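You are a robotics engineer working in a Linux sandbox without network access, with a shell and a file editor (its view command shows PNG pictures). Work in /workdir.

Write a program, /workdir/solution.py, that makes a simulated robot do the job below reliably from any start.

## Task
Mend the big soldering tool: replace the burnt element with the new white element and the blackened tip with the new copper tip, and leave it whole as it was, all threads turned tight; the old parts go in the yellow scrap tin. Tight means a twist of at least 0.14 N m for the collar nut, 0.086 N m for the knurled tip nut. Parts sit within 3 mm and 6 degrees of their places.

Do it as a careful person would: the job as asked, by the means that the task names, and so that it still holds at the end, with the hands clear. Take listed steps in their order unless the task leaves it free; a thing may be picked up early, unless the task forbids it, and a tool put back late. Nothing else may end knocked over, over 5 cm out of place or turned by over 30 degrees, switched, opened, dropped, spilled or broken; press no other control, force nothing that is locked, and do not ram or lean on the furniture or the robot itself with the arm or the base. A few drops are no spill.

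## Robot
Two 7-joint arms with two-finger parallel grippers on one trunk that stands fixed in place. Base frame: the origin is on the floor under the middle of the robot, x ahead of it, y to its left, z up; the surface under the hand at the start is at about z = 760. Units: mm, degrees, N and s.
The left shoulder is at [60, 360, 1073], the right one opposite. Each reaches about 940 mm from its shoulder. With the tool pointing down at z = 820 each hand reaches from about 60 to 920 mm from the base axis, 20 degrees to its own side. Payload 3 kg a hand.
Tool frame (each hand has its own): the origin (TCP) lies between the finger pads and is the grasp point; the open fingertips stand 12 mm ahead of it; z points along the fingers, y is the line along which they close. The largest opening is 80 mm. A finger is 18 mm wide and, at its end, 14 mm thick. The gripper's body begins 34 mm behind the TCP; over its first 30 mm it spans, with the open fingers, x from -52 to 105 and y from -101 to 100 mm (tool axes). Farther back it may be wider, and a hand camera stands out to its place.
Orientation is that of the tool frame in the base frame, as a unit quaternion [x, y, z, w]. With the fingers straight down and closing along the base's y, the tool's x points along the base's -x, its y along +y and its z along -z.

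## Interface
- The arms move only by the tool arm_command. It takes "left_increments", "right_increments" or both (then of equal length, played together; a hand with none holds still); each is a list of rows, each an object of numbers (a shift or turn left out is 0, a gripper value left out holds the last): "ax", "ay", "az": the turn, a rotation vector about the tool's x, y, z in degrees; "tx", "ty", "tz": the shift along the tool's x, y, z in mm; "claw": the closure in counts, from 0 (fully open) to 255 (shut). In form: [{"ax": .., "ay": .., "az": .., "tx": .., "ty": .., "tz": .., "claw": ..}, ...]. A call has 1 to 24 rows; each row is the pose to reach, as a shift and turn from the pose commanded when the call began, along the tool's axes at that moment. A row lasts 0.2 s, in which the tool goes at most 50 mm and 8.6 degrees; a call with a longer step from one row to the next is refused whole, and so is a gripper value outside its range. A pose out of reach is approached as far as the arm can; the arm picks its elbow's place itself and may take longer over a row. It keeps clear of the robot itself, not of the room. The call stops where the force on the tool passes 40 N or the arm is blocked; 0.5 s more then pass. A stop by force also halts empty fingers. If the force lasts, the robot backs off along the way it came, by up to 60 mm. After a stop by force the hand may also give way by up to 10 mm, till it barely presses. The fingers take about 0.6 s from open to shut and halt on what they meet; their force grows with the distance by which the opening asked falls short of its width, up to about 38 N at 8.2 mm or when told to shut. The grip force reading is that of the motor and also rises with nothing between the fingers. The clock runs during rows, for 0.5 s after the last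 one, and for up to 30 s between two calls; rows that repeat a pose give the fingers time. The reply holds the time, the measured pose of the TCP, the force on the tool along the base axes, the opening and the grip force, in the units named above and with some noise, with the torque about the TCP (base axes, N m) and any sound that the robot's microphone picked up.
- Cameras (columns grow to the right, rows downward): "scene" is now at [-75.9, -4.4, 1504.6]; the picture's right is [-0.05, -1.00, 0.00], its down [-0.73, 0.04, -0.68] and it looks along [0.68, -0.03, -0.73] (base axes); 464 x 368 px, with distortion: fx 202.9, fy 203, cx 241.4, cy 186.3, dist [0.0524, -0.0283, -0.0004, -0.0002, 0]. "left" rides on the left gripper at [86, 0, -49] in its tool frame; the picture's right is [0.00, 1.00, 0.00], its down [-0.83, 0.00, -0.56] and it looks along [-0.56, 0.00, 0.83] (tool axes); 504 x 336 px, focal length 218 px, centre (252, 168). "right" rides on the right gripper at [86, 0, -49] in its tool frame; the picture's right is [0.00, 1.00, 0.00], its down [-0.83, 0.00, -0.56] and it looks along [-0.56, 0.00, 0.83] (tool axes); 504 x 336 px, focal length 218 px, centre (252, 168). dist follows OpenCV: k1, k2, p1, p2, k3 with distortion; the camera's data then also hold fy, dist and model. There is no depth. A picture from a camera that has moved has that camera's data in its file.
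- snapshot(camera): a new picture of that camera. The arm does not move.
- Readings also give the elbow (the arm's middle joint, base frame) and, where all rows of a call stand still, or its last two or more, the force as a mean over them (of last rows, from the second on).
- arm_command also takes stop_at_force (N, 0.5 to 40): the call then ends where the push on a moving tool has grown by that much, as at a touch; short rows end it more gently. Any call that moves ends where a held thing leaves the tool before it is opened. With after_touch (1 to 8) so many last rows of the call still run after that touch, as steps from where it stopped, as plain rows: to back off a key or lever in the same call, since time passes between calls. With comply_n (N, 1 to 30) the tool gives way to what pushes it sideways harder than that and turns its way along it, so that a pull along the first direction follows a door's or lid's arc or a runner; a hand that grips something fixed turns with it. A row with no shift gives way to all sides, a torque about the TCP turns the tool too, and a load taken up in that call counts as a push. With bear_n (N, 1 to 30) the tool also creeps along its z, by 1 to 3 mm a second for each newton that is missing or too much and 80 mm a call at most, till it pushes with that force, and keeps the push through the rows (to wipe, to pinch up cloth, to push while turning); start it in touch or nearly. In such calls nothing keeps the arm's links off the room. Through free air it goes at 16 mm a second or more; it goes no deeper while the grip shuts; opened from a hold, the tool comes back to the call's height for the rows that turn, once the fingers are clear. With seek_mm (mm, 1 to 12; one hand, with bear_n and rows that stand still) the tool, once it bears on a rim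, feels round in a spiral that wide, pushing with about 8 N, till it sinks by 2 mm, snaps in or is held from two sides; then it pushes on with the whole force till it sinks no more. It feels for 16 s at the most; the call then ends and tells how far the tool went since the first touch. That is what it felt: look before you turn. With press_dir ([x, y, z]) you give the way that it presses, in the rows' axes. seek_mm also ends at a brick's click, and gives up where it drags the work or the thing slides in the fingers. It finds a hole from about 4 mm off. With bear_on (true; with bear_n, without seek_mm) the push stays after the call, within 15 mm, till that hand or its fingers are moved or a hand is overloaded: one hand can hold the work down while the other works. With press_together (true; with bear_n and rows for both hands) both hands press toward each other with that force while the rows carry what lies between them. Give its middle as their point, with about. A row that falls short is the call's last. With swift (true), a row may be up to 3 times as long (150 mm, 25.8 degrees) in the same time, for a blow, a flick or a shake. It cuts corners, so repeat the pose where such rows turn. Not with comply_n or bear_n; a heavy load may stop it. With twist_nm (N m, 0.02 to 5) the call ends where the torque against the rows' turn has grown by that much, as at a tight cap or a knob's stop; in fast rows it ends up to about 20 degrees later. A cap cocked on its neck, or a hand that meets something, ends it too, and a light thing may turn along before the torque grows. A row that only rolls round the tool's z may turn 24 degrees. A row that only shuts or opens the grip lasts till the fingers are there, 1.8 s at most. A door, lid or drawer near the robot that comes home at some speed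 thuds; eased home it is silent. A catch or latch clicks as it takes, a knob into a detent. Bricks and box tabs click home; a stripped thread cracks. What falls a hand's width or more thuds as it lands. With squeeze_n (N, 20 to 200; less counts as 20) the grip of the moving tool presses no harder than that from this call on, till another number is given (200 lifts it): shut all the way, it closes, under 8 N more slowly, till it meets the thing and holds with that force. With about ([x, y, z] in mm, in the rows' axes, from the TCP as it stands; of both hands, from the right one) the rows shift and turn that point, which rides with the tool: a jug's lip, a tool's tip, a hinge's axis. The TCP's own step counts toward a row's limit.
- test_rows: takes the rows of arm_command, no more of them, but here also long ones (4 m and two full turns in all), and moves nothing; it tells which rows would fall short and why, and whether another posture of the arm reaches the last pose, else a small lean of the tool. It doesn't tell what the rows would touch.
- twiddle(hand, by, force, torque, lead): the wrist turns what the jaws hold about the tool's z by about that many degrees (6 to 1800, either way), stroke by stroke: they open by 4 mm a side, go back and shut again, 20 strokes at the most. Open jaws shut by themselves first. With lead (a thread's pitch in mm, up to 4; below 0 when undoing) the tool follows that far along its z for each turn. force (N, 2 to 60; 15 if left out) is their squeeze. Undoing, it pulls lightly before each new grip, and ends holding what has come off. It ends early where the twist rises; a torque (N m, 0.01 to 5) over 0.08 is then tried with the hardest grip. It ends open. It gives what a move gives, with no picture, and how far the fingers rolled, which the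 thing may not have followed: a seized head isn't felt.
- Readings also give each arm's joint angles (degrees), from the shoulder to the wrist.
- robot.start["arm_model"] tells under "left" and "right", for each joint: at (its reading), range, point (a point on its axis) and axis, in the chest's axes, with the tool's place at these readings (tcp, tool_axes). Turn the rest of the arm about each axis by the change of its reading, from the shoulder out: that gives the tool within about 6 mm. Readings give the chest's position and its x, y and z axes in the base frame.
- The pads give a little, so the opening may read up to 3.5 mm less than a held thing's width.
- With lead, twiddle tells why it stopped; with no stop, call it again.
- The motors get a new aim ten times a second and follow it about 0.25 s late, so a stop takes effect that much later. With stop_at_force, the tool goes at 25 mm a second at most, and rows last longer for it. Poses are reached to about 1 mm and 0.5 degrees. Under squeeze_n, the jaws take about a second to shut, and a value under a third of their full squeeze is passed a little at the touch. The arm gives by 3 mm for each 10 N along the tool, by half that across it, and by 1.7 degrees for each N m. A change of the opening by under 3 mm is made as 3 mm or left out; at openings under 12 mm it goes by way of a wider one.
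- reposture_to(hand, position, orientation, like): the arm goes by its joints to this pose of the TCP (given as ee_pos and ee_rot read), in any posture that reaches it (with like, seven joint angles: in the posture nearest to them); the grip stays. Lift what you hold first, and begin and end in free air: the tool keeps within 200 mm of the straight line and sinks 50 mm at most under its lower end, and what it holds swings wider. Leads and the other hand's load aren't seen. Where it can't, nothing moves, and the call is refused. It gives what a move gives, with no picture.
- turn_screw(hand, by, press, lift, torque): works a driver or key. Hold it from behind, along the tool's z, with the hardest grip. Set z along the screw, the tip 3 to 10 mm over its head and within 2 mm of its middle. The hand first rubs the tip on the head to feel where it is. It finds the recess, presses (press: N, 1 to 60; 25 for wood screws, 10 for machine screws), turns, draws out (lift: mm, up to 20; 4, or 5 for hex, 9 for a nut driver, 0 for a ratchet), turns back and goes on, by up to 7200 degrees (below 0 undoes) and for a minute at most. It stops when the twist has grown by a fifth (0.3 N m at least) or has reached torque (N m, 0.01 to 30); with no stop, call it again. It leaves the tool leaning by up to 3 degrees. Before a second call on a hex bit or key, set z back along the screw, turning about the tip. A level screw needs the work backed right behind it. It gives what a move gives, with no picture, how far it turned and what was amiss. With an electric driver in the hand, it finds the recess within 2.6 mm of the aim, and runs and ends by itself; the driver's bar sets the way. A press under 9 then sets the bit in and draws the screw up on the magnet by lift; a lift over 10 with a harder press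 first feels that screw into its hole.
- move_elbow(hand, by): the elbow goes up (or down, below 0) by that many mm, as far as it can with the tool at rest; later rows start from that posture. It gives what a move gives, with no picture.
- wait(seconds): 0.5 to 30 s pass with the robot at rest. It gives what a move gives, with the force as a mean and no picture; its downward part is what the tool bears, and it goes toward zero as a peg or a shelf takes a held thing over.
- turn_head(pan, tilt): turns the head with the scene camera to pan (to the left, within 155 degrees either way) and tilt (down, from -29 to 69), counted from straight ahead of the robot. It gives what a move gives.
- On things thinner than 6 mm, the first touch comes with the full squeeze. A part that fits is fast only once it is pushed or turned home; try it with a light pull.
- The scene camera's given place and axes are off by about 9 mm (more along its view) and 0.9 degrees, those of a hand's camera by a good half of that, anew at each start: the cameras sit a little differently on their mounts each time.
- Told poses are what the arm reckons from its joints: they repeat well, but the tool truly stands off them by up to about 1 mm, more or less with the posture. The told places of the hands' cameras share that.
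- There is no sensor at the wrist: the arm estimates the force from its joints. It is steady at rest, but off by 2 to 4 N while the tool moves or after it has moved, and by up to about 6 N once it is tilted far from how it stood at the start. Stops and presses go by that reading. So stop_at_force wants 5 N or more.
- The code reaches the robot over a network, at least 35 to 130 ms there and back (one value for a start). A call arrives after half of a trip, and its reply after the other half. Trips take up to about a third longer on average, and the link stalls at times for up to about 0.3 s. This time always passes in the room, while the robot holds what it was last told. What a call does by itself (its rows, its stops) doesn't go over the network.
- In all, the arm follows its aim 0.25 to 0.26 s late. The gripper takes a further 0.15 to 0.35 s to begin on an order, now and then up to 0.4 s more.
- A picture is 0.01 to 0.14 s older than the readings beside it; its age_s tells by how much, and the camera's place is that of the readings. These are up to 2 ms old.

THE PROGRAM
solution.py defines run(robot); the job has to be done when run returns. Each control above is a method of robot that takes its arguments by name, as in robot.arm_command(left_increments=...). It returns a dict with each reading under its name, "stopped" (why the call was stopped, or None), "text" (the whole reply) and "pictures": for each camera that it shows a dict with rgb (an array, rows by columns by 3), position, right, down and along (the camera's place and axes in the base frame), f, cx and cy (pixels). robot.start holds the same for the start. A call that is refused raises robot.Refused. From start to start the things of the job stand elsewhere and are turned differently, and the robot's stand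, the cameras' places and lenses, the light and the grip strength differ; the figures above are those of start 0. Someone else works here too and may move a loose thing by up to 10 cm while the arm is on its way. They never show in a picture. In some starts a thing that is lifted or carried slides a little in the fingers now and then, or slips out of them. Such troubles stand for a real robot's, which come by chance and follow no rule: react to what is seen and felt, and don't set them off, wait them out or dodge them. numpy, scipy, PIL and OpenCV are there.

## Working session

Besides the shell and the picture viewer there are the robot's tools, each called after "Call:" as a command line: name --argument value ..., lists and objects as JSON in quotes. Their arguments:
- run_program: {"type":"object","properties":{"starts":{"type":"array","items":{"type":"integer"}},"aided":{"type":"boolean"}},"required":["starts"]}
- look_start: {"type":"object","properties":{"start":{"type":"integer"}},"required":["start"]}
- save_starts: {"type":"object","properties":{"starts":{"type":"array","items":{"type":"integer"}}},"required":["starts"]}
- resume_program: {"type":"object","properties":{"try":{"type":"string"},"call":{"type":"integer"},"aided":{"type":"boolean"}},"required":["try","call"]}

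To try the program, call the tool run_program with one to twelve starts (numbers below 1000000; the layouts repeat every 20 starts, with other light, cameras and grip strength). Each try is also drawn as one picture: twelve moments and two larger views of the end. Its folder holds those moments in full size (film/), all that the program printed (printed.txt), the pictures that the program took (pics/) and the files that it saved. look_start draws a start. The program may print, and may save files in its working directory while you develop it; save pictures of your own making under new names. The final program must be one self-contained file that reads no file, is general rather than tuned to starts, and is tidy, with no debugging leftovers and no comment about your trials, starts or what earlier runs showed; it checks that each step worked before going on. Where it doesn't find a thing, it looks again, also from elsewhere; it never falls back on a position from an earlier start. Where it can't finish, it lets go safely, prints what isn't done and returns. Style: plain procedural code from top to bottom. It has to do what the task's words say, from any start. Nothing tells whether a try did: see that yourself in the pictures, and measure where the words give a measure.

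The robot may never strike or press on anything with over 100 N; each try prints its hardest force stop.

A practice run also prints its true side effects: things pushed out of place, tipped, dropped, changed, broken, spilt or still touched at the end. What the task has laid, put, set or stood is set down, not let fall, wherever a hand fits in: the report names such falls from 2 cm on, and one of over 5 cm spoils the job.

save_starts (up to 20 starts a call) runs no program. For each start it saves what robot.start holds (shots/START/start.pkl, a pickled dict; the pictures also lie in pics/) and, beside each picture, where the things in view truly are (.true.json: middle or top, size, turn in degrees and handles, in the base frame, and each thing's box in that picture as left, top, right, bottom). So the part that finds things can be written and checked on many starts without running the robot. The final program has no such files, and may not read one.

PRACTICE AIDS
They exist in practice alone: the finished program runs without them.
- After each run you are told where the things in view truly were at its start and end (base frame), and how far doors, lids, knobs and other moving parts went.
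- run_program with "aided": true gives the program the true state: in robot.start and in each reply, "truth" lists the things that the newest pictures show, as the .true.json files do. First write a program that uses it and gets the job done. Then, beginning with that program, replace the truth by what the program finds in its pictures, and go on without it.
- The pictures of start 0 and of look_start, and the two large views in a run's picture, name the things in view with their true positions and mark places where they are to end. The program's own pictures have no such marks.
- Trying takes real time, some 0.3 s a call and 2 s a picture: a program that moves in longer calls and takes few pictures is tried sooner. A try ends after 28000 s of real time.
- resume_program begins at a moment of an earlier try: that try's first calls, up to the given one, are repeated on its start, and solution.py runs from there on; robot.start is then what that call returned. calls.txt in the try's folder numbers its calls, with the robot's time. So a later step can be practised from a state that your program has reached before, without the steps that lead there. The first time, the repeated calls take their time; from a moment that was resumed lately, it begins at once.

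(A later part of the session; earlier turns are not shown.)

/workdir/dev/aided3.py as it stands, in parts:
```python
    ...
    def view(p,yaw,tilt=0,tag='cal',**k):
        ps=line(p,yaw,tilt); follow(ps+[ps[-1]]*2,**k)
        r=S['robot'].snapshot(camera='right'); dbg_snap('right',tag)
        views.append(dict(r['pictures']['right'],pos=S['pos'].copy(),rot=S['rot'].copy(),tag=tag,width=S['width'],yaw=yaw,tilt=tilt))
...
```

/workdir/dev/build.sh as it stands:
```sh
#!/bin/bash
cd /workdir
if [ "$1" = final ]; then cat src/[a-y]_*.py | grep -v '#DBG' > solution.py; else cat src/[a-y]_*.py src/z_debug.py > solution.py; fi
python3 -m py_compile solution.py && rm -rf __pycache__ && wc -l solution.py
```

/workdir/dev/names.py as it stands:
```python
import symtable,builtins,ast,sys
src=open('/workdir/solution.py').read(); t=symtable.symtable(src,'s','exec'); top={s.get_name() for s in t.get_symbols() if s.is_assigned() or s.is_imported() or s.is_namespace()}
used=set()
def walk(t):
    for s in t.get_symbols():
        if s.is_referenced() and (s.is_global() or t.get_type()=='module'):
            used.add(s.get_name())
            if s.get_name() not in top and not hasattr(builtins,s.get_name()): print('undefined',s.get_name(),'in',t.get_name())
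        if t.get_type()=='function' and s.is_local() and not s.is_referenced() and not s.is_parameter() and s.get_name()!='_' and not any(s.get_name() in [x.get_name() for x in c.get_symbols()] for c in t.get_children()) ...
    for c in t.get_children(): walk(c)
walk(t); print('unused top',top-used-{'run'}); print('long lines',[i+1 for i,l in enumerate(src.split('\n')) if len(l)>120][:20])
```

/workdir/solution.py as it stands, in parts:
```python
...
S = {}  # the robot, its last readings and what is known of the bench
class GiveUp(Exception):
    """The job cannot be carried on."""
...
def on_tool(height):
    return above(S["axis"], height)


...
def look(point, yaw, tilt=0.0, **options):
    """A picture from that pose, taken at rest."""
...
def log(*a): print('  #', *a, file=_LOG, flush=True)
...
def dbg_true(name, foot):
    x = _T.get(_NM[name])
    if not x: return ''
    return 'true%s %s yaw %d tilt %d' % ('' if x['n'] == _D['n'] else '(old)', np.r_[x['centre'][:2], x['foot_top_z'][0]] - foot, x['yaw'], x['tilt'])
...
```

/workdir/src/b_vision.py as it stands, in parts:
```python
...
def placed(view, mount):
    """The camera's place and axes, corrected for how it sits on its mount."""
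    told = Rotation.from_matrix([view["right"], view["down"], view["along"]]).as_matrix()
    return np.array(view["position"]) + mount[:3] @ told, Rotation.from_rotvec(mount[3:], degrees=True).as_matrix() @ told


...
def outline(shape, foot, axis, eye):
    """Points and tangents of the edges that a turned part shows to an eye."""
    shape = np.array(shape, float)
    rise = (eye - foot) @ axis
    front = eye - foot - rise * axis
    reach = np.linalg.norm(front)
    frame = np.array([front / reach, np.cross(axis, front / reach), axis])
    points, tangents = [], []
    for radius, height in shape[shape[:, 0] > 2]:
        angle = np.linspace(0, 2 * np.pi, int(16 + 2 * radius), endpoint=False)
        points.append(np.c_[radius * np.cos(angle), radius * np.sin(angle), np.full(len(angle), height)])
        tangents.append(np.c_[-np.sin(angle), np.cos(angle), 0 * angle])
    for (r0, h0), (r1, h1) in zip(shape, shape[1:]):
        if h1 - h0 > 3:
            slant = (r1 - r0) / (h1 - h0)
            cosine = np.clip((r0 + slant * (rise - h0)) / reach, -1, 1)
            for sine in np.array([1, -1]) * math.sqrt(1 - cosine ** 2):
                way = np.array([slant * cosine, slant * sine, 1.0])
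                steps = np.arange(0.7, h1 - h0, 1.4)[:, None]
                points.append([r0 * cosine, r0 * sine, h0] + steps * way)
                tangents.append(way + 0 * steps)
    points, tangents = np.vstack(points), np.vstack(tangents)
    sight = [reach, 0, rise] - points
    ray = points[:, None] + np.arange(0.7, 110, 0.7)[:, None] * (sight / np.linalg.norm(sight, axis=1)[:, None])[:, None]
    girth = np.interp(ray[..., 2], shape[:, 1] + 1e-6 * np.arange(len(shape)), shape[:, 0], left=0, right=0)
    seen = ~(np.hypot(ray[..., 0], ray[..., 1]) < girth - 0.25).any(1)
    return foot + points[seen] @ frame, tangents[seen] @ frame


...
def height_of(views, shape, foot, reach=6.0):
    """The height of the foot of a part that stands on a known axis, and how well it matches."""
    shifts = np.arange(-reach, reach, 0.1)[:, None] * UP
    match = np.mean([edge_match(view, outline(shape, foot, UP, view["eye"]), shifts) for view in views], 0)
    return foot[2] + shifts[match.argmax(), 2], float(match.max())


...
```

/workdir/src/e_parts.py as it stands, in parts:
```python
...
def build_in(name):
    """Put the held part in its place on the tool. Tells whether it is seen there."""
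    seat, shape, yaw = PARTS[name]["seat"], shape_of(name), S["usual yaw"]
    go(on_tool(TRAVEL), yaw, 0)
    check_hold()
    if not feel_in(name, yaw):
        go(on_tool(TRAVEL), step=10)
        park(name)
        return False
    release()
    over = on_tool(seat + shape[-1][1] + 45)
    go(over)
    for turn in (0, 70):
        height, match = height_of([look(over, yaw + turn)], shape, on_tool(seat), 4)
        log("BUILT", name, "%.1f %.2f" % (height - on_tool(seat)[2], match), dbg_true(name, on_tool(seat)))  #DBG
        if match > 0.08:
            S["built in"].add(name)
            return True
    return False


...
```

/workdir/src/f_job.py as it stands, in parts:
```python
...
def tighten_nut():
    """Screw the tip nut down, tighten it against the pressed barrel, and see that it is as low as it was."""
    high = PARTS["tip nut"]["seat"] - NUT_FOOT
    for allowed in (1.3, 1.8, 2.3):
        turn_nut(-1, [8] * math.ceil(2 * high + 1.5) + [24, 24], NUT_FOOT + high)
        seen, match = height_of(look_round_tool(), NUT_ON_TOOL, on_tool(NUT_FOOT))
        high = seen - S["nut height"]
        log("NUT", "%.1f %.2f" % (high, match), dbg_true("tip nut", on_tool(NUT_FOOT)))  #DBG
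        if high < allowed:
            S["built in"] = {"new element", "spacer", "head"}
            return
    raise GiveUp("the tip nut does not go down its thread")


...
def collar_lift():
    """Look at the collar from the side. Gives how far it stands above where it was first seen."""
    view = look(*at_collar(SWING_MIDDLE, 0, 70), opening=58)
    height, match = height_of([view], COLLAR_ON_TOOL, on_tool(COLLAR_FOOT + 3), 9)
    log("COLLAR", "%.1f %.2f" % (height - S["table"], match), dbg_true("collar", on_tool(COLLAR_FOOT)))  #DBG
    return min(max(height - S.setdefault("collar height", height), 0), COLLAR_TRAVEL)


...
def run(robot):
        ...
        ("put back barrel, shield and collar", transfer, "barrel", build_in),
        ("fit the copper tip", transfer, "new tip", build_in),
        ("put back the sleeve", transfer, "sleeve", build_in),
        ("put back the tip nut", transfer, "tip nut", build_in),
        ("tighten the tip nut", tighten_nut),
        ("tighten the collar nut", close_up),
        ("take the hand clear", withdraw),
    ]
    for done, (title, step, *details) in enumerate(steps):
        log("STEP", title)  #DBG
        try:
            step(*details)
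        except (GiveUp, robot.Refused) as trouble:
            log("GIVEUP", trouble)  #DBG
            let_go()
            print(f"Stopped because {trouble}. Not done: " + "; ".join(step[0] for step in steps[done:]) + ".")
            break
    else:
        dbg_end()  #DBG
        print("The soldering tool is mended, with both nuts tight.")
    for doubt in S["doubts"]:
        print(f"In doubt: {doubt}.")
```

```bash
cd /workdir && python3 - <<'E'
def sub(f, a, b):
    s=open(f).read()
    if b in s: return
    assert s.count(a)==1, (f,a,s.count(a))
    open(f,'w').write(s.replace(a,b))
B,E_,F='src/b_vision.py','src/e_parts.py','src/f_job.py'
sub(E_,'''        height, match = height_of([look(over, yaw + turn)], shape, on_tool(seat), 4)
        log("BUILT", name, "%.1f %.2f" % (height - on_tool(seat)[2], match), dbg_true(name, on_tool(seat)))  #DBG
''','''        match = height_of([look(over, yaw + turn)], shape, on_tool(seat), 4)[1]
        log("BUILT", name, "0 %.2f" % match, dbg_true(name, on_tool(seat)))  #DBG
''')
sub(F,'''        if high < allowed:
''','''        if high < allowed and match > 0.08:
''')
sub(F,'''    return min(max(height - S.setdefault(''','''    if match < 0.12:
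        raise GiveUp("the collar nut is not to be seen on the tool")
    return min(max(height - S.setdefault(''')
sub(F,'''    for done, (title, step, *details) in enumerate(steps):
        log("STEP", title)  #DBG''','''    for done, (_, step, *details) in enumerate(steps):
        log("STEP", steps[done][0])  #DBG''')
sub(F,'''"; ".join(step[0] for step in steps[done:])''','''"; ".join(left[0] for left in steps[done:])''')
sub(B,'''    return np.array(view["position"]) + mount[:3] @ told, Rotation.from_rotvec(mount[3:], degrees=True).as_matrix() @ told
''','''    twist = Rotation.from_rotvec(mount[3:], degrees=True).as_matrix()
    return np.array(view["position"]) + mount[:3] @ told, twist @ told
''')
sub(B,'''    ray = points[:, None] + np.arange(0.7, 110, 0.7)[:, None] * (sight / np.linalg.norm(sight, axis=1)[:, None])[:, None]
''','''    sight /= np.linalg.norm(sight, axis=1)[:, None]
    ray = points[:, None] + np.arange(0.7, 110, 0.7)[:, None] * sight[:, None]
''')
E
dev/build.sh final; python3 dev/names.py 2>&1 | tail -8; awk 'length>120{print FILENAME": "FNR}' solution.py; dev/build.sh
```

```text
1185 solution.py
unused local shade in prepared
unused local redness in spot_copper
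unused local point in free_yaw
unused local opening in free_yaw
unused local aside in calibrate_over
unused top set()
long lines []
1264 solution.py
```

Call:
run_program --starts '[80,82,85,87,88,89,91,95]' --aided true

```text
start 80: the program ran to its end; ended at 1422 s after 885 calls; force stops 0; side effects: none; picture: runs/040_start80/film.png
truly, at the start (base frame, mm): steel barrel middle [566.0, -141.0, 907.0], turned -135.0 degrees; vented heat shield middle [566.0, -141.0, 894.0], turned -135.0 degrees; copper tip middle [686.0, -64.0, 790.0], turned 45.0 degrees; tip sleeve middle [566.0, -141.0, 949.0], turned -135.0 degrees; white element middle [658.0, -92.0, 793.0], turned 45.0 degrees; collar nut middle [566.0, -141.0, 867.0], turned -135.0 degrees; knurled tip nut middle [566.0, -141.0, 936.0], turned -135.0 degrees; blackened tip middle [566.0, -141.0, 951.0], turned -135.0 degrees; scrap top [534.0, -53.0, 764.0], turned 58.0 degrees; dispenser cold tap lever middle [902.0, -89.0, 1021.0], turned to -0.0 degrees (shut 0.0, open 25.0); soldering tool leaflet middle [691.0, -305.0, 888.0], turned -135.0 degrees; dispenser hot tap lever middle [980.0, -11.0, 1021.0], turned to -0.0 degrees (shut 0.0, open 25.0)
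truly, at the end (base frame, mm): vented heat shield middle [565.0, -141.0, 894.0], turned 89.0 degrees; copper tip middle [566.0, -140.0, 951.0], turned 3.0 degrees; tip sleeve middle [565.0, -141.0, 949.0], turned -174.0 degrees; white element middle [566.0, -141.0, 883.0], turned -102.0 degrees; collar nut middle [566.0, -141.0, 867.0], turned 73.0 degrees; knurled tip nut middle [566.0, -141.0, 936.0], turned -137.0 degrees; burnt element middle [524.0, -28.0, 770.0], turned 146.0 degrees; blackened tip middle [550.0, -39.0, 769.0], turned -22.0 degrees; scrap top [534.0, -53.0, 764.0], turned 58.0 degrees; yellow scrap tin middle [534.0, -53.0, 771.0], turned 58.0 degrees; dispenser cold tap lever middle [902.0, -89.0, 1021.0], turned to -0.0 degrees (shut 0.0, open 25.0); soldering tool leaflet middle [691.0, -305.0, 888.0], turned -135.0 degrees
truly, parts that move: dispenser cold tap lever turns from 0 (shut) to 25 (open) degrees: -0 at the start, -0 to -0 on the way, -0 at the end; dispenser hot tap lever turns from 0 (shut) to 25 (open) degrees: -0 at the start, -0 to -0 on the way, -0 at the end
The soldering tool is mended, with both nuts tight.

start 82: the program ran to its end; ended at 1352 s after 841 calls; force stops 1, the hardest at 40 N; side effects: none; picture: runs/040_start82/film.png
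truly, at the start (base frame, mm): steel barrel middle [450.0, -50.0, 907.0], turned -90.0 degrees; vented heat shield middle [450.0, -50.0, 894.0], turned -90.0 degrees; copper tip middle [480.0, 90.0, 790.0], turned 90.0 degrees; white element middle [480.0, 50.0, 793.0], turned 90.0 degrees; collar nut middle [450.0, -50.0, 867.0], turned -90.0 degrees; knurled tip nut middle [450.0, -50.0, 936.0], turned -90.0 degrees; scrap top [409.0, 143.0, 764.0], turned -96.0 degrees; dispenser cold tap lever middle [651.0, 225.0, 1021.0], turned to -0.0 degrees (shut 0.0, open 25.0); dispenser hot tap lever middle [651.0, 335.0, 1021.0], turned to -0.0 degrees (shut 0.0, open 25.0); white water dispenser middle [768.0, 280.0, 1056.0], turned 90.0 degrees; soldering tool leaflet middle [654.0, -77.0, 888.0], turned -90.0 degrees
truly, at the end (base frame, mm): steel barrel middle [450.0, -49.0, 907.0], turned -57.0 degrees; vented heat shield middle [450.0, -49.0, 894.0], turned -51.0 degrees; copper tip middle [450.0, -50.0, 951.0], turned 111.0 degrees; tip sleeve middle [450.0, -50.0, 949.0], turned -47.0 degrees; white element middle [450.0, -50.0, 883.0], turned -6.0 degrees; collar nut middle [450.0, -50.0, 867.0], turned 83.0 degrees; knurled tip nut middle [450.0, -49.0, 936.0], turned 94.0 degrees; burnt element middle [390.0, 134.0, 770.0], turned -180.0 degrees; blackened tip middle [408.0, 160.0, 769.0], turned 6.0 degrees; scrap top [409.0, 143.0, 764.0], turned -96.0 degrees; dispenser hot tap lever middle [651.0, 335.0, 1021.0], turned to -0.0 degrees (shut 0.0, open 25.0); dispenser cold tap lever middle [651.0, 225.0, 1021.0], turned to -0.0 degrees (shut 0.0, open 25.0); soldering tool leaflet middle [654.0, -77.0, 888.0], turned -90.0 degrees; yellow scrap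 tin middle [409.0, 143.0, 771.0], turned -96.0 degrees; white water dispenser middle [768.0, 280.0, 1056.0], turned 90.0 degrees
truly, parts that move: dispenser cold tap lever turns from 0 (shut) to 25 (open) degrees: -0 at the start, -0 to -0 on the way, -0 at the end; dispenser hot tap lever turns from 0 (shut) to 25 (open) degrees: -0 at the start, -0 to -0 on the way, -0 at the end
The soldering tool is mended, with both nuts tight.

start 85: the program ran to its end; ended at 1313 s after 808 calls; force stops 0; side effects: none; picture: runs/040_start85/film.png
truly, at the start (base frame, mm): vented heat shield middle [530.0, -35.0, 894.0], turned -135.0 degrees; copper tip middle [651.0, 42.0, 790.0], turned 45.0 degrees; white element middle [622.0, 14.0, 793.0], turned 45.0 degrees; collar nut middle [530.0, -35.0, 867.0], turned -135.0 degrees; knurled tip nut middle [530.0, -35.0, 936.0], turned -135.0 degrees; scrap top [523.0, 73.0, 764.0], turned -174.0 degrees; soldering tool leaflet middle [655.0, -199.0, 888.0], turned -135.0 degrees; black plant pot middle [940.0, -378.0, 1015.0], turned 80.0 degrees; black plant pot middle [940.0, -378.0, 1006.0], turned 50.0 degrees; dispenser cold tap lever middle [867.0, 17.0, 1021.0], turned to -0.0 degrees (shut 0.0, open 25.0); black plant pot middle [940.0, -378.0, 996.0], turned 110.0 degrees; black plant pot middle [940.0, -378.0, 986.0], turned 80.0 degrees; black plant pot middle [940.0, -378.0, 976.0], turned 50.0 degrees; black plant pot middle [940.0, -378.0, 966.0], turned 110.0 degrees; black plant pot middle [940.0, -378.0, 956.0], turned 80.0 degrees; black plant pot middle [940.0, -378.0, 946.0], turned 50.0 degrees
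truly, at the end (base frame, mm): vented heat shield middle [530.0, -35.0, 894.0], turned -85.0 degrees; copper tip middle [531.0, -35.0, 951.0], turned 69.0 degrees; tip sleeve middle [531.0, -35.0, 949.0], turned -97.0 degrees; white element middle [530.0, -35.0, 883.0], turned -35.0 degrees; collar nut middle [530.0, -35.0, 867.0], turned -8.0 degrees; knurled tip nut middle [531.0, -35.0, 936.0], turned 57.0 degrees; burnt element middle [542.0, 102.0, 770.0], turned 96.0 degrees; blackened tip middle [511.0, 77.0, 769.0], turned 63.0 degrees; scrap top [523.0, 74.0, 764.0], turned -174.0 degrees; yellow scrap tin middle [523.0, 74.0, 771.0], turned -174.0 degrees; soldering tool leaflet middle [655.0, -199.0, 888.0], turned -135.0 degrees; dispenser cold tap lever middle [867.0, 17.0, 1021.0], turned to -0.0 degrees (shut 0.0, open 25.0)
truly, parts that move: dispenser cold tap lever turns from 0 (shut) to 25 (open) degrees: -0 at the start, -0 to -0 on the way, -0 at the end; dispenser hot tap lever turns from 0 (shut) to 25 (open) degrees: -0 at the start, -0 to -0 on the way, -0 at the end
The soldering tool is mended, with both nuts tight.

start 87: the program ran to its end; ended at 706 s after 438 calls; force stops 0; side effects: none; picture: runs/040_start87/film.png
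truly, at the start (base frame, mm): steel barrel middle [566.0, -141.0, 907.0], turned -135.0 degrees; vented heat shield middle [566.0, -141.0, 894.0], turned -135.0 degrees; copper tip middle [686.0, -64.0, 790.0], turned 45.0 degrees; tip sleeve middle [566.0, -141.0, 949.0], turned -135.0 degrees; white element middle [658.0, -92.0, 793.0], turned 45.0 degrees; collar nut middle [566.0, -141.0, 867.0], turned -135.0 degrees; knurled tip nut middle [566.0, -141.0, 936.0], turned -135.0 degrees; blackened tip middle [566.0, -141.0, 951.0], turned -135.0 degrees; scrap top [631.0, 20.0, 764.0], turned -135.0 degrees; soldering tool leaflet middle [691.0, -305.0, 888.0], turned -135.0 degrees
truly, at the end (base frame, mm): ceramic spacer middle [455.0, -227.0, 774.0], turned -33.0 degrees; steel barrel middle [498.0, -273.0, 791.0], turned -121.0 degrees; vented heat shield middle [498.0, -274.0, 778.0], turned -118.0 degrees; copper tip middle [686.0, -64.0, 790.0], turned 45.0 degrees; tip sleeve middle [470.0, -201.0, 769.0], turned -121.0 degrees; white element middle [658.0, -92.0, 793.0], turned 45.0 degrees; collar nut middle [498.0, -273.0, 776.0], turned 130.0 degrees; knurled tip nut middle [431.0, -192.0, 768.0], turned 39.0 degrees; burnt element middle [565.0, -142.0, 883.0], turned -133.0 degrees; blackened tip middle [652.0, 15.0, 769.0], turned 142.0 degrees; scrap top [631.0, 20.0, 764.0], turned -135.0 degrees; dispenser cold tap lever middle [902.0, -89.0, 1021.0], turned to -0.0 degrees (shut 0.0, open 25.0); dispenser hot tap lever middle [980.0, -11.0, 1021.0], turned to -0.0 degrees (shut 0.0, open 25.0); yellow scrap tin middle [631.0, 20.0, 771.0], turned -135.0 degrees; soldering tool leaflet middle [691.0, -305.0, 888.0], turned -135.0 degrees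; white water dispenser middle [1024.0, -133.0, 1056.0], turned 45.0 degrees
truly, parts that move: dispenser cold tap lever turns from 0 (shut) to 25 (open) degrees: -0 at the start, -0 to -0 on the way, -0 at the end; dispenser hot tap lever turns from 0 (shut) to 25 (open) degrees: -0 at the start, -0 to -0 on the way, -0 at the end
Stopped because the spacer could not be moved. Not done: take off the spacer; scrap the burnt element; fit the white element; push the element home; put back the spacer; put back barrel, shield and collar; fit the copper tip; put back the sleeve; put back the tip nut; tighten the tip nut; tighten the collar nut; take the hand clear.

start 88: the program ran to its end; ended at 1340 s after 831 calls; force stops 0; side effects: none; picture: runs/040_start88/film.png
truly, at the start (base frame, mm): steel barrel middle [450.0, -150.0, 907.0], turned -90.0 degrees; vented heat shield middle [450.0, -150.0, 894.0], turned -90.0 degrees; copper tip middle [480.0, -10.0, 790.0], turned 90.0 degrees; tip sleeve middle [450.0, -150.0, 949.0], turned -90.0 degrees; white element middle [480.0, -50.0, 793.0], turned 90.0 degrees; collar nut middle [450.0, -150.0, 867.0], turned -90.0 degrees; knurled tip nut middle [450.0, -150.0, 936.0], turned -90.0 degrees; blackened tip middle [450.0, -150.0, 951.0], turned -90.0 degrees; scrap top [421.0, 60.0, 764.0], turned 89.0 degrees; dispenser cold tap lever middle [651.0, 125.0, 1021.0], turned to -0.0 degrees (shut 0.0, open 25.0); dispenser hot tap lever middle [651.0, 235.0, 1021.0], turned to -0.0 degrees (shut 0.0, open 25.0); white water dispenser middle [768.0, 180.0, 1056.0], turned 90.0 degrees; soldering tool leaflet middle [654.0, -177.0, 888.0], turned -90.0 degrees
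truly, at the end (base frame, mm): vented heat shield middle [450.0, -149.0, 894.0], turned -40.0 degrees; copper tip middle [450.0, -149.0, 951.0], turned 162.0 degrees; tip sleeve middle [450.0, -150.0, 949.0], turned -57.0 degrees; collar nut middle [450.0, -150.0, 867.0], turned 84.0 degrees; knurled tip nut middle [450.0, -149.0, 936.0], turned 76.0 degrees; burnt element middle [434.0, 64.0, 770.0], turned -15.0 degrees; blackened tip middle [421.0, 79.0, 769.0], turned -2.0 degrees; scrap top [421.0, 60.0, 764.0], turned 89.0 degrees; dispenser hot tap lever middle [651.0, 235.0, 1021.0], turned to -0.0 degrees (shut 0.0, open 25.0); dispenser cold tap lever middle [651.0, 125.0, 1021.0], turned to -0.0 degrees (shut 0.0, open 25.0); soldering tool leaflet middle [654.0, -177.0, 888.0], turned -90.0 degrees; yellow scrap tin middle [421.0, 60.0, 771.0], turned 89.0 degrees
truly, parts that move: dispenser cold tap lever turns from 0 (shut) to 25 (open) degrees: -0 at the start, -0 to -0 on the way, -0 at the end; dispenser hot tap lever turns from 0 (shut) to 25 (open) degrees: -0 at the start, -0 to -0 on the way, -0 at the end
The soldering tool is mended, with both nuts tight.

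start 89: the program ran to its end; ended at 1461 s after 865 calls; force stops 0; side effects: none; picture: runs/040_start89/film.png
truly, at the start (base frame, mm): steel barrel middle [495.0, -71.0, 907.0], turned -135.0 degrees; vented heat shield middle [495.0, -71.0, 894.0], turned -135.0 degrees; copper tip middle [615.0, 7.0, 790.0], turned 45.0 degrees; tip sleeve middle [495.0, -71.0, 949.0], turned -135.0 degrees; white element middle [587.0, -21.0, 793.0], turned 45.0 degrees; collar nut middle [495.0, -71.0, 867.0], turned -135.0 degrees; knurled tip nut middle [495.0, -71.0, 936.0], turned -135.0 degrees; blackened tip middle [495.0, -71.0, 951.0], turned -135.0 degrees; scrap top [560.0, 91.0, 764.0], turned -135.0 degrees; soldering tool leaflet middle [620.0, -234.0, 888.0], turned -135.0 degrees; dispenser cold tap lever middle [832.0, -18.0, 1021.0], turned to -0.0 degrees (shut 0.0, open 25.0); dispenser hot tap lever middle [909.0, 59.0, 1021.0], turned to -0.0 degrees (shut 0.0, open 25.0)
truly, at the end (base frame, mm): steel barrel middle [495.0, -71.0, 907.0], turned -88.0 degrees; vented heat shield middle [495.0, -71.0, 894.0], turned -106.0 degrees; copper tip middle [496.0, -71.0, 951.0], turned 80.0 degrees; tip sleeve middle [496.0, -71.0, 949.0], turned -88.0 degrees; white element middle [495.0, -71.0, 883.0], turned -39.0 degrees; collar nut middle [495.0, -71.0, 867.0], turned -77.0 degrees; knurled tip nut middle [495.0, -71.0, 936.0], turned 55.0 degrees; burnt element middle [550.0, 99.0, 770.0], turned -35.0 degrees; blackened tip middle [573.0, 102.0, 769.0], turned -43.0 degrees; scrap top [560.0, 91.0, 764.0], turned -135.0 degrees; soldering tool leaflet middle [620.0, -234.0, 888.0], turned -135.0 degrees; yellow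 scrap tin middle [560.0, 91.0, 771.0], turned -135.0 degrees; dispenser cold tap lever middle [832.0, -18.0, 1021.0], turned to -0.0 degrees (shut 0.0, open 25.0)
truly, parts that move: dispenser cold tap lever turns from 0 (shut) to 25 (open) degrees: -0 at the start, -0 to -0 on the way, -0 at the end; dispenser hot tap lever turns from 0 (shut) to 25 (open) degrees: -0 at the start, -0 to -0 on the way, -0 at the end
The soldering tool is mended, with both nuts tight.

start 91: the program ran to its end; ended at 1490 s after 906 calls; force stops 0; side effects: none; picture: runs/040_start91/film.png
truly, at the start (base frame, mm): steel barrel middle [530.0, -177.0, 907.0], turned -135.0 degrees; vented heat shield middle [530.0, -177.0, 894.0], turned -135.0 degrees; copper tip middle [651.0, -99.0, 790.0], turned 45.0 degrees; tip sleeve middle [530.0, -177.0, 949.0], turned -135.0 degrees; white element middle [622.0, -127.0, 793.0], turned 45.0 degrees; collar nut middle [530.0, -177.0, 867.0], turned -135.0 degrees; knurled tip nut middle [530.0, -177.0, 936.0], turned -135.0 degrees; blackened tip middle [530.0, -177.0, 951.0], turned -135.0 degrees; scrap top [572.0, -38.0, 764.0], turned -33.0 degrees; soldering tool leaflet middle [655.0, -340.0, 888.0], turned -135.0 degrees
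truly, at the end (base frame, mm): steel barrel middle [530.0, -177.0, 907.0], turned -104.0 degrees; vented heat shield middle [530.0, -177.0, 894.0], turned -106.0 degrees; copper tip middle [530.0, -177.0, 951.0], turned 63.0 degrees; tip sleeve middle [530.0, -177.0, 949.0], turned -100.0 degrees; white element middle [530.0, -177.0, 883.0], turned -109.0 degrees; collar nut middle [530.0, -177.0, 867.0], turned 42.0 degrees; knurled tip nut middle [530.0, -177.0, 936.0], turned 35.0 degrees; burnt element middle [548.0, -31.0, 770.0], turned 57.0 degrees; blackened tip middle [567.0, -9.0, 769.0], turned -114.0 degrees; scrap top [572.0, -38.0, 764.0], turned -33.0 degrees; yellow scrap tin middle [572.0, -38.0, 771.0], turned -33.0 degrees; soldering tool leaflet middle [655.0, -340.0, 888.0], turned -135.0 degrees
truly, parts that move: dispenser cold tap lever turns from 0 (shut) to 25 (open) degrees: -0 at the start, -0 to -0 on the way, -0 at the end; dispenser hot tap lever turns from 0 (shut) to 25 (open) degrees: -0 at the start, -0 to -0 on the way, -0 at the end
The soldering tool is mended, with both nuts tight.

start 95: the program ran to its end; ended at 1406 s after 861 calls; force stops 0; side effects: none; picture: runs/040_start95/film.png
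truly, at the start (base frame, mm): steel barrel middle [566.0, -71.0, 907.0], turned -135.0 degrees; vented heat shield middle [566.0, -71.0, 894.0], turned -135.0 degrees; copper tip middle [686.0, 7.0, 790.0], turned 45.0 degrees; tip sleeve middle [566.0, -71.0, 949.0], turned -135.0 degrees; white element middle [658.0, -21.0, 793.0], turned 45.0 degrees; collar nut middle [566.0, -71.0, 867.0], turned -135.0 degrees; knurled tip nut middle [566.0, -71.0, 936.0], turned -135.0 degrees; blackened tip middle [566.0, -71.0, 951.0], turned -135.0 degrees; scrap top [631.0, 90.0, 764.0], turned -135.0 degrees; soldering tool leaflet middle [691.0, -234.0, 888.0], turned -135.0 degrees; yellow scrap tin middle [631.0, 90.0, 771.0], turned -135.0 degrees
truly, at the end (base frame, mm): steel barrel middle [566.0, -71.0, 907.0], turned -109.0 degrees; vented heat shield middle [566.0, -71.0, 894.0], turned -98.0 degrees; copper tip middle [565.0, -70.0, 951.0], turned 60.0 degrees; tip sleeve middle [566.0, -70.0, 949.0], turned -106.0 degrees; white element middle [566.0, -71.0, 883.0], turned -34.0 degrees; collar nut middle [566.0, -71.0, 867.0], turned 72.0 degrees; knurled tip nut middle [566.0, -71.0, 936.0], turned 50.0 degrees; burnt element middle [617.0, 114.0, 770.0], turned -45.0 degrees; blackened tip middle [644.0, 104.0, 769.0], turned -40.0 degrees; scrap top [631.0, 90.0, 764.0], turned -135.0 degrees; soldering tool leaflet middle [691.0, -234.0, 888.0], turned -135.0 degrees; yellow scrap tin middle [631.0, 90.0, 771.0], turned -135.0 degrees; dispenser cold tap lever middle [902.0, -19.0, 1021.0], turned to -0.0 degrees (shut 0.0, open 25.0)
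truly, parts that move: dispenser cold tap lever turns from 0 (shut) to 25 (open) degrees: -0 at the start, -0 to -0 on the way, -0 at the end; dispenser hot tap lever turns from 0 (shut) to 25 (open) degrees: -0 at the start, -0 to -0 on the way, -0 at the end
The soldering tool is mended, with both nuts tight.
```

```bash
cd /workdir; grep -h "# SPACER" runs/040_*/log.txt | awk '{printf "%s ",$3}'; echo; awk '/STEP lift off barrel/{f=1} f' runs/040_start87/log.txt | grep -n "SPACER\|heard\|spacer:\|STEP\|DROPPED\|HOLD\|HELD\|MISSED" | cut -c1-150 | head -24
```

```text
0.30 0.28 0.29 0.28 0.30 0.28 0.28 0.28 0.28 0.03 0.03 0.27 0.26 0.28 0.28 0.28 0.26 0.26 
1:  # STEP lift off barrel, shield and collar
10:  # HELD barrel grip [ 0.5 -0.  58.4] true-est [-0.6 -0.5  0.6] tilt 0
18:      T spacer:565,-142,860-876/-120/0
19:  # SPACER 0.28
28:  # HOLD barrel 0.7 0.38
29:  # HELD barrel look [ 0.5 -0.  58.4] true-est [-0.9  0.   0.8] tilt 0
49:  # HELD barrel down 0.1 [ 0.5 -0.  58.4] true-est [-0.5  0.1  0.7] tilt 0
52:  # STEP take off the spacer
64:      T spacer:566,-142,860-876/-119/0
65:  # HELD spacer grip [ 0.1  0.  23.2] true-est [-1.5  0.   0.6] tilt 0
67:      T spacer:565,-142,866-882/-119/0
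69:      T spacer:566,-142,899-915/-119/0
71:      T spacer:565,-143,1011-1027/-119/0
73:      T spacer:456,-131,989-1007/-121/4
75:     | heard: thud
77:      T spacer:414,-232,757-796/88/140
78:  # DROPPED spacer [ 454.2 -131.8 1035.2] true [ -40.2 -100.2 -278.2] yaw 88 tilt 140
80:      T spacer:455,-227,754-794/-33/90
123:  # MISSED spacer stopped in row 5 (right hand): the force on the tool changed by as much as was asked; the commanded pose now lies on the row's l
140:  # MISSED spacer stopped in row 5 (right hand): the force on the tool changed by as much as was asked; the commanded pose now lies on the row's l
163:  # MISSED spacer stopped in row 5 (right hand): the force on the tool changed by as much as was asked; the commanded pose now lies on the row's l
184:  # MISSED spacer stopped in row 5 (right hand): the force on the tool changed by as much as was asked; the commanded pose now lies on the row's l
207:  # MISSED spacer stopped in row 5 (right hand): the force on the tool changed by as much as was asked; the commanded pose now lies on the row's l
231:  # MISSED spacer stopped in row 5 (right hand): the force on the tool changed by as much as was asked; the commanded pose now lies on the row's l
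```

```bash
cd /workdir; ls src dev runs | head -100; wc -l src/*.py
```

```text
dev:
aided1.py
aided2.py
aided3.py
build.sh
cal1.py
cal2.py
collar.py
exp.sh
exp1.py
exp2.py
exp3.py
exp4.py
exp5.py
exp6.py
final.py
k1.py
k2.py
k3.py
kin.py
last.sh
layouts.py
lib.py
lib0.py
lib1.py
lib2.py
lib3.py
mock.py
mont.py
mounts.pkl
names.py
nuttest.py
nutturns.py
parts.pkl
short.py
slides.py
sounds.py
t1.py
t2.py
t3.py
t4.py
v1.py
v2.py
v3.py
v4.py
v5.py
vload.py

runs:
002_start1
003_start2
004_start2
005_start2
006_start2
007_start2
008_start2
009_start2
010_start2
011_start2
012_start2
013_start2
014_start2
015_start2
016_start2
017_start2
018_start2
019_start3
019_start8
020_start0
020_start1
020_start10
020_start11
020_start3
020_start4
020_start5
020_start7
021_start0
021_start1
021_start10
021_start11
021_start3
021_start4
021_start5
021_start7
022_start0
022_start1
022_start13
022_start2
022_start26
022_start3
022_start39
022_start8
023_start3
024_start21
024_start22
025_start40
025_start43
025_start44
025_start45
025_start46
  180 src/a_motion.py
  192 src/b_vision.py
   94 src/c_find.py
  277 src/d_bench.py
  248 src/e_parts.py
  225 src/f_job.py
   48 src/z_debug.py
 1264 total
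```

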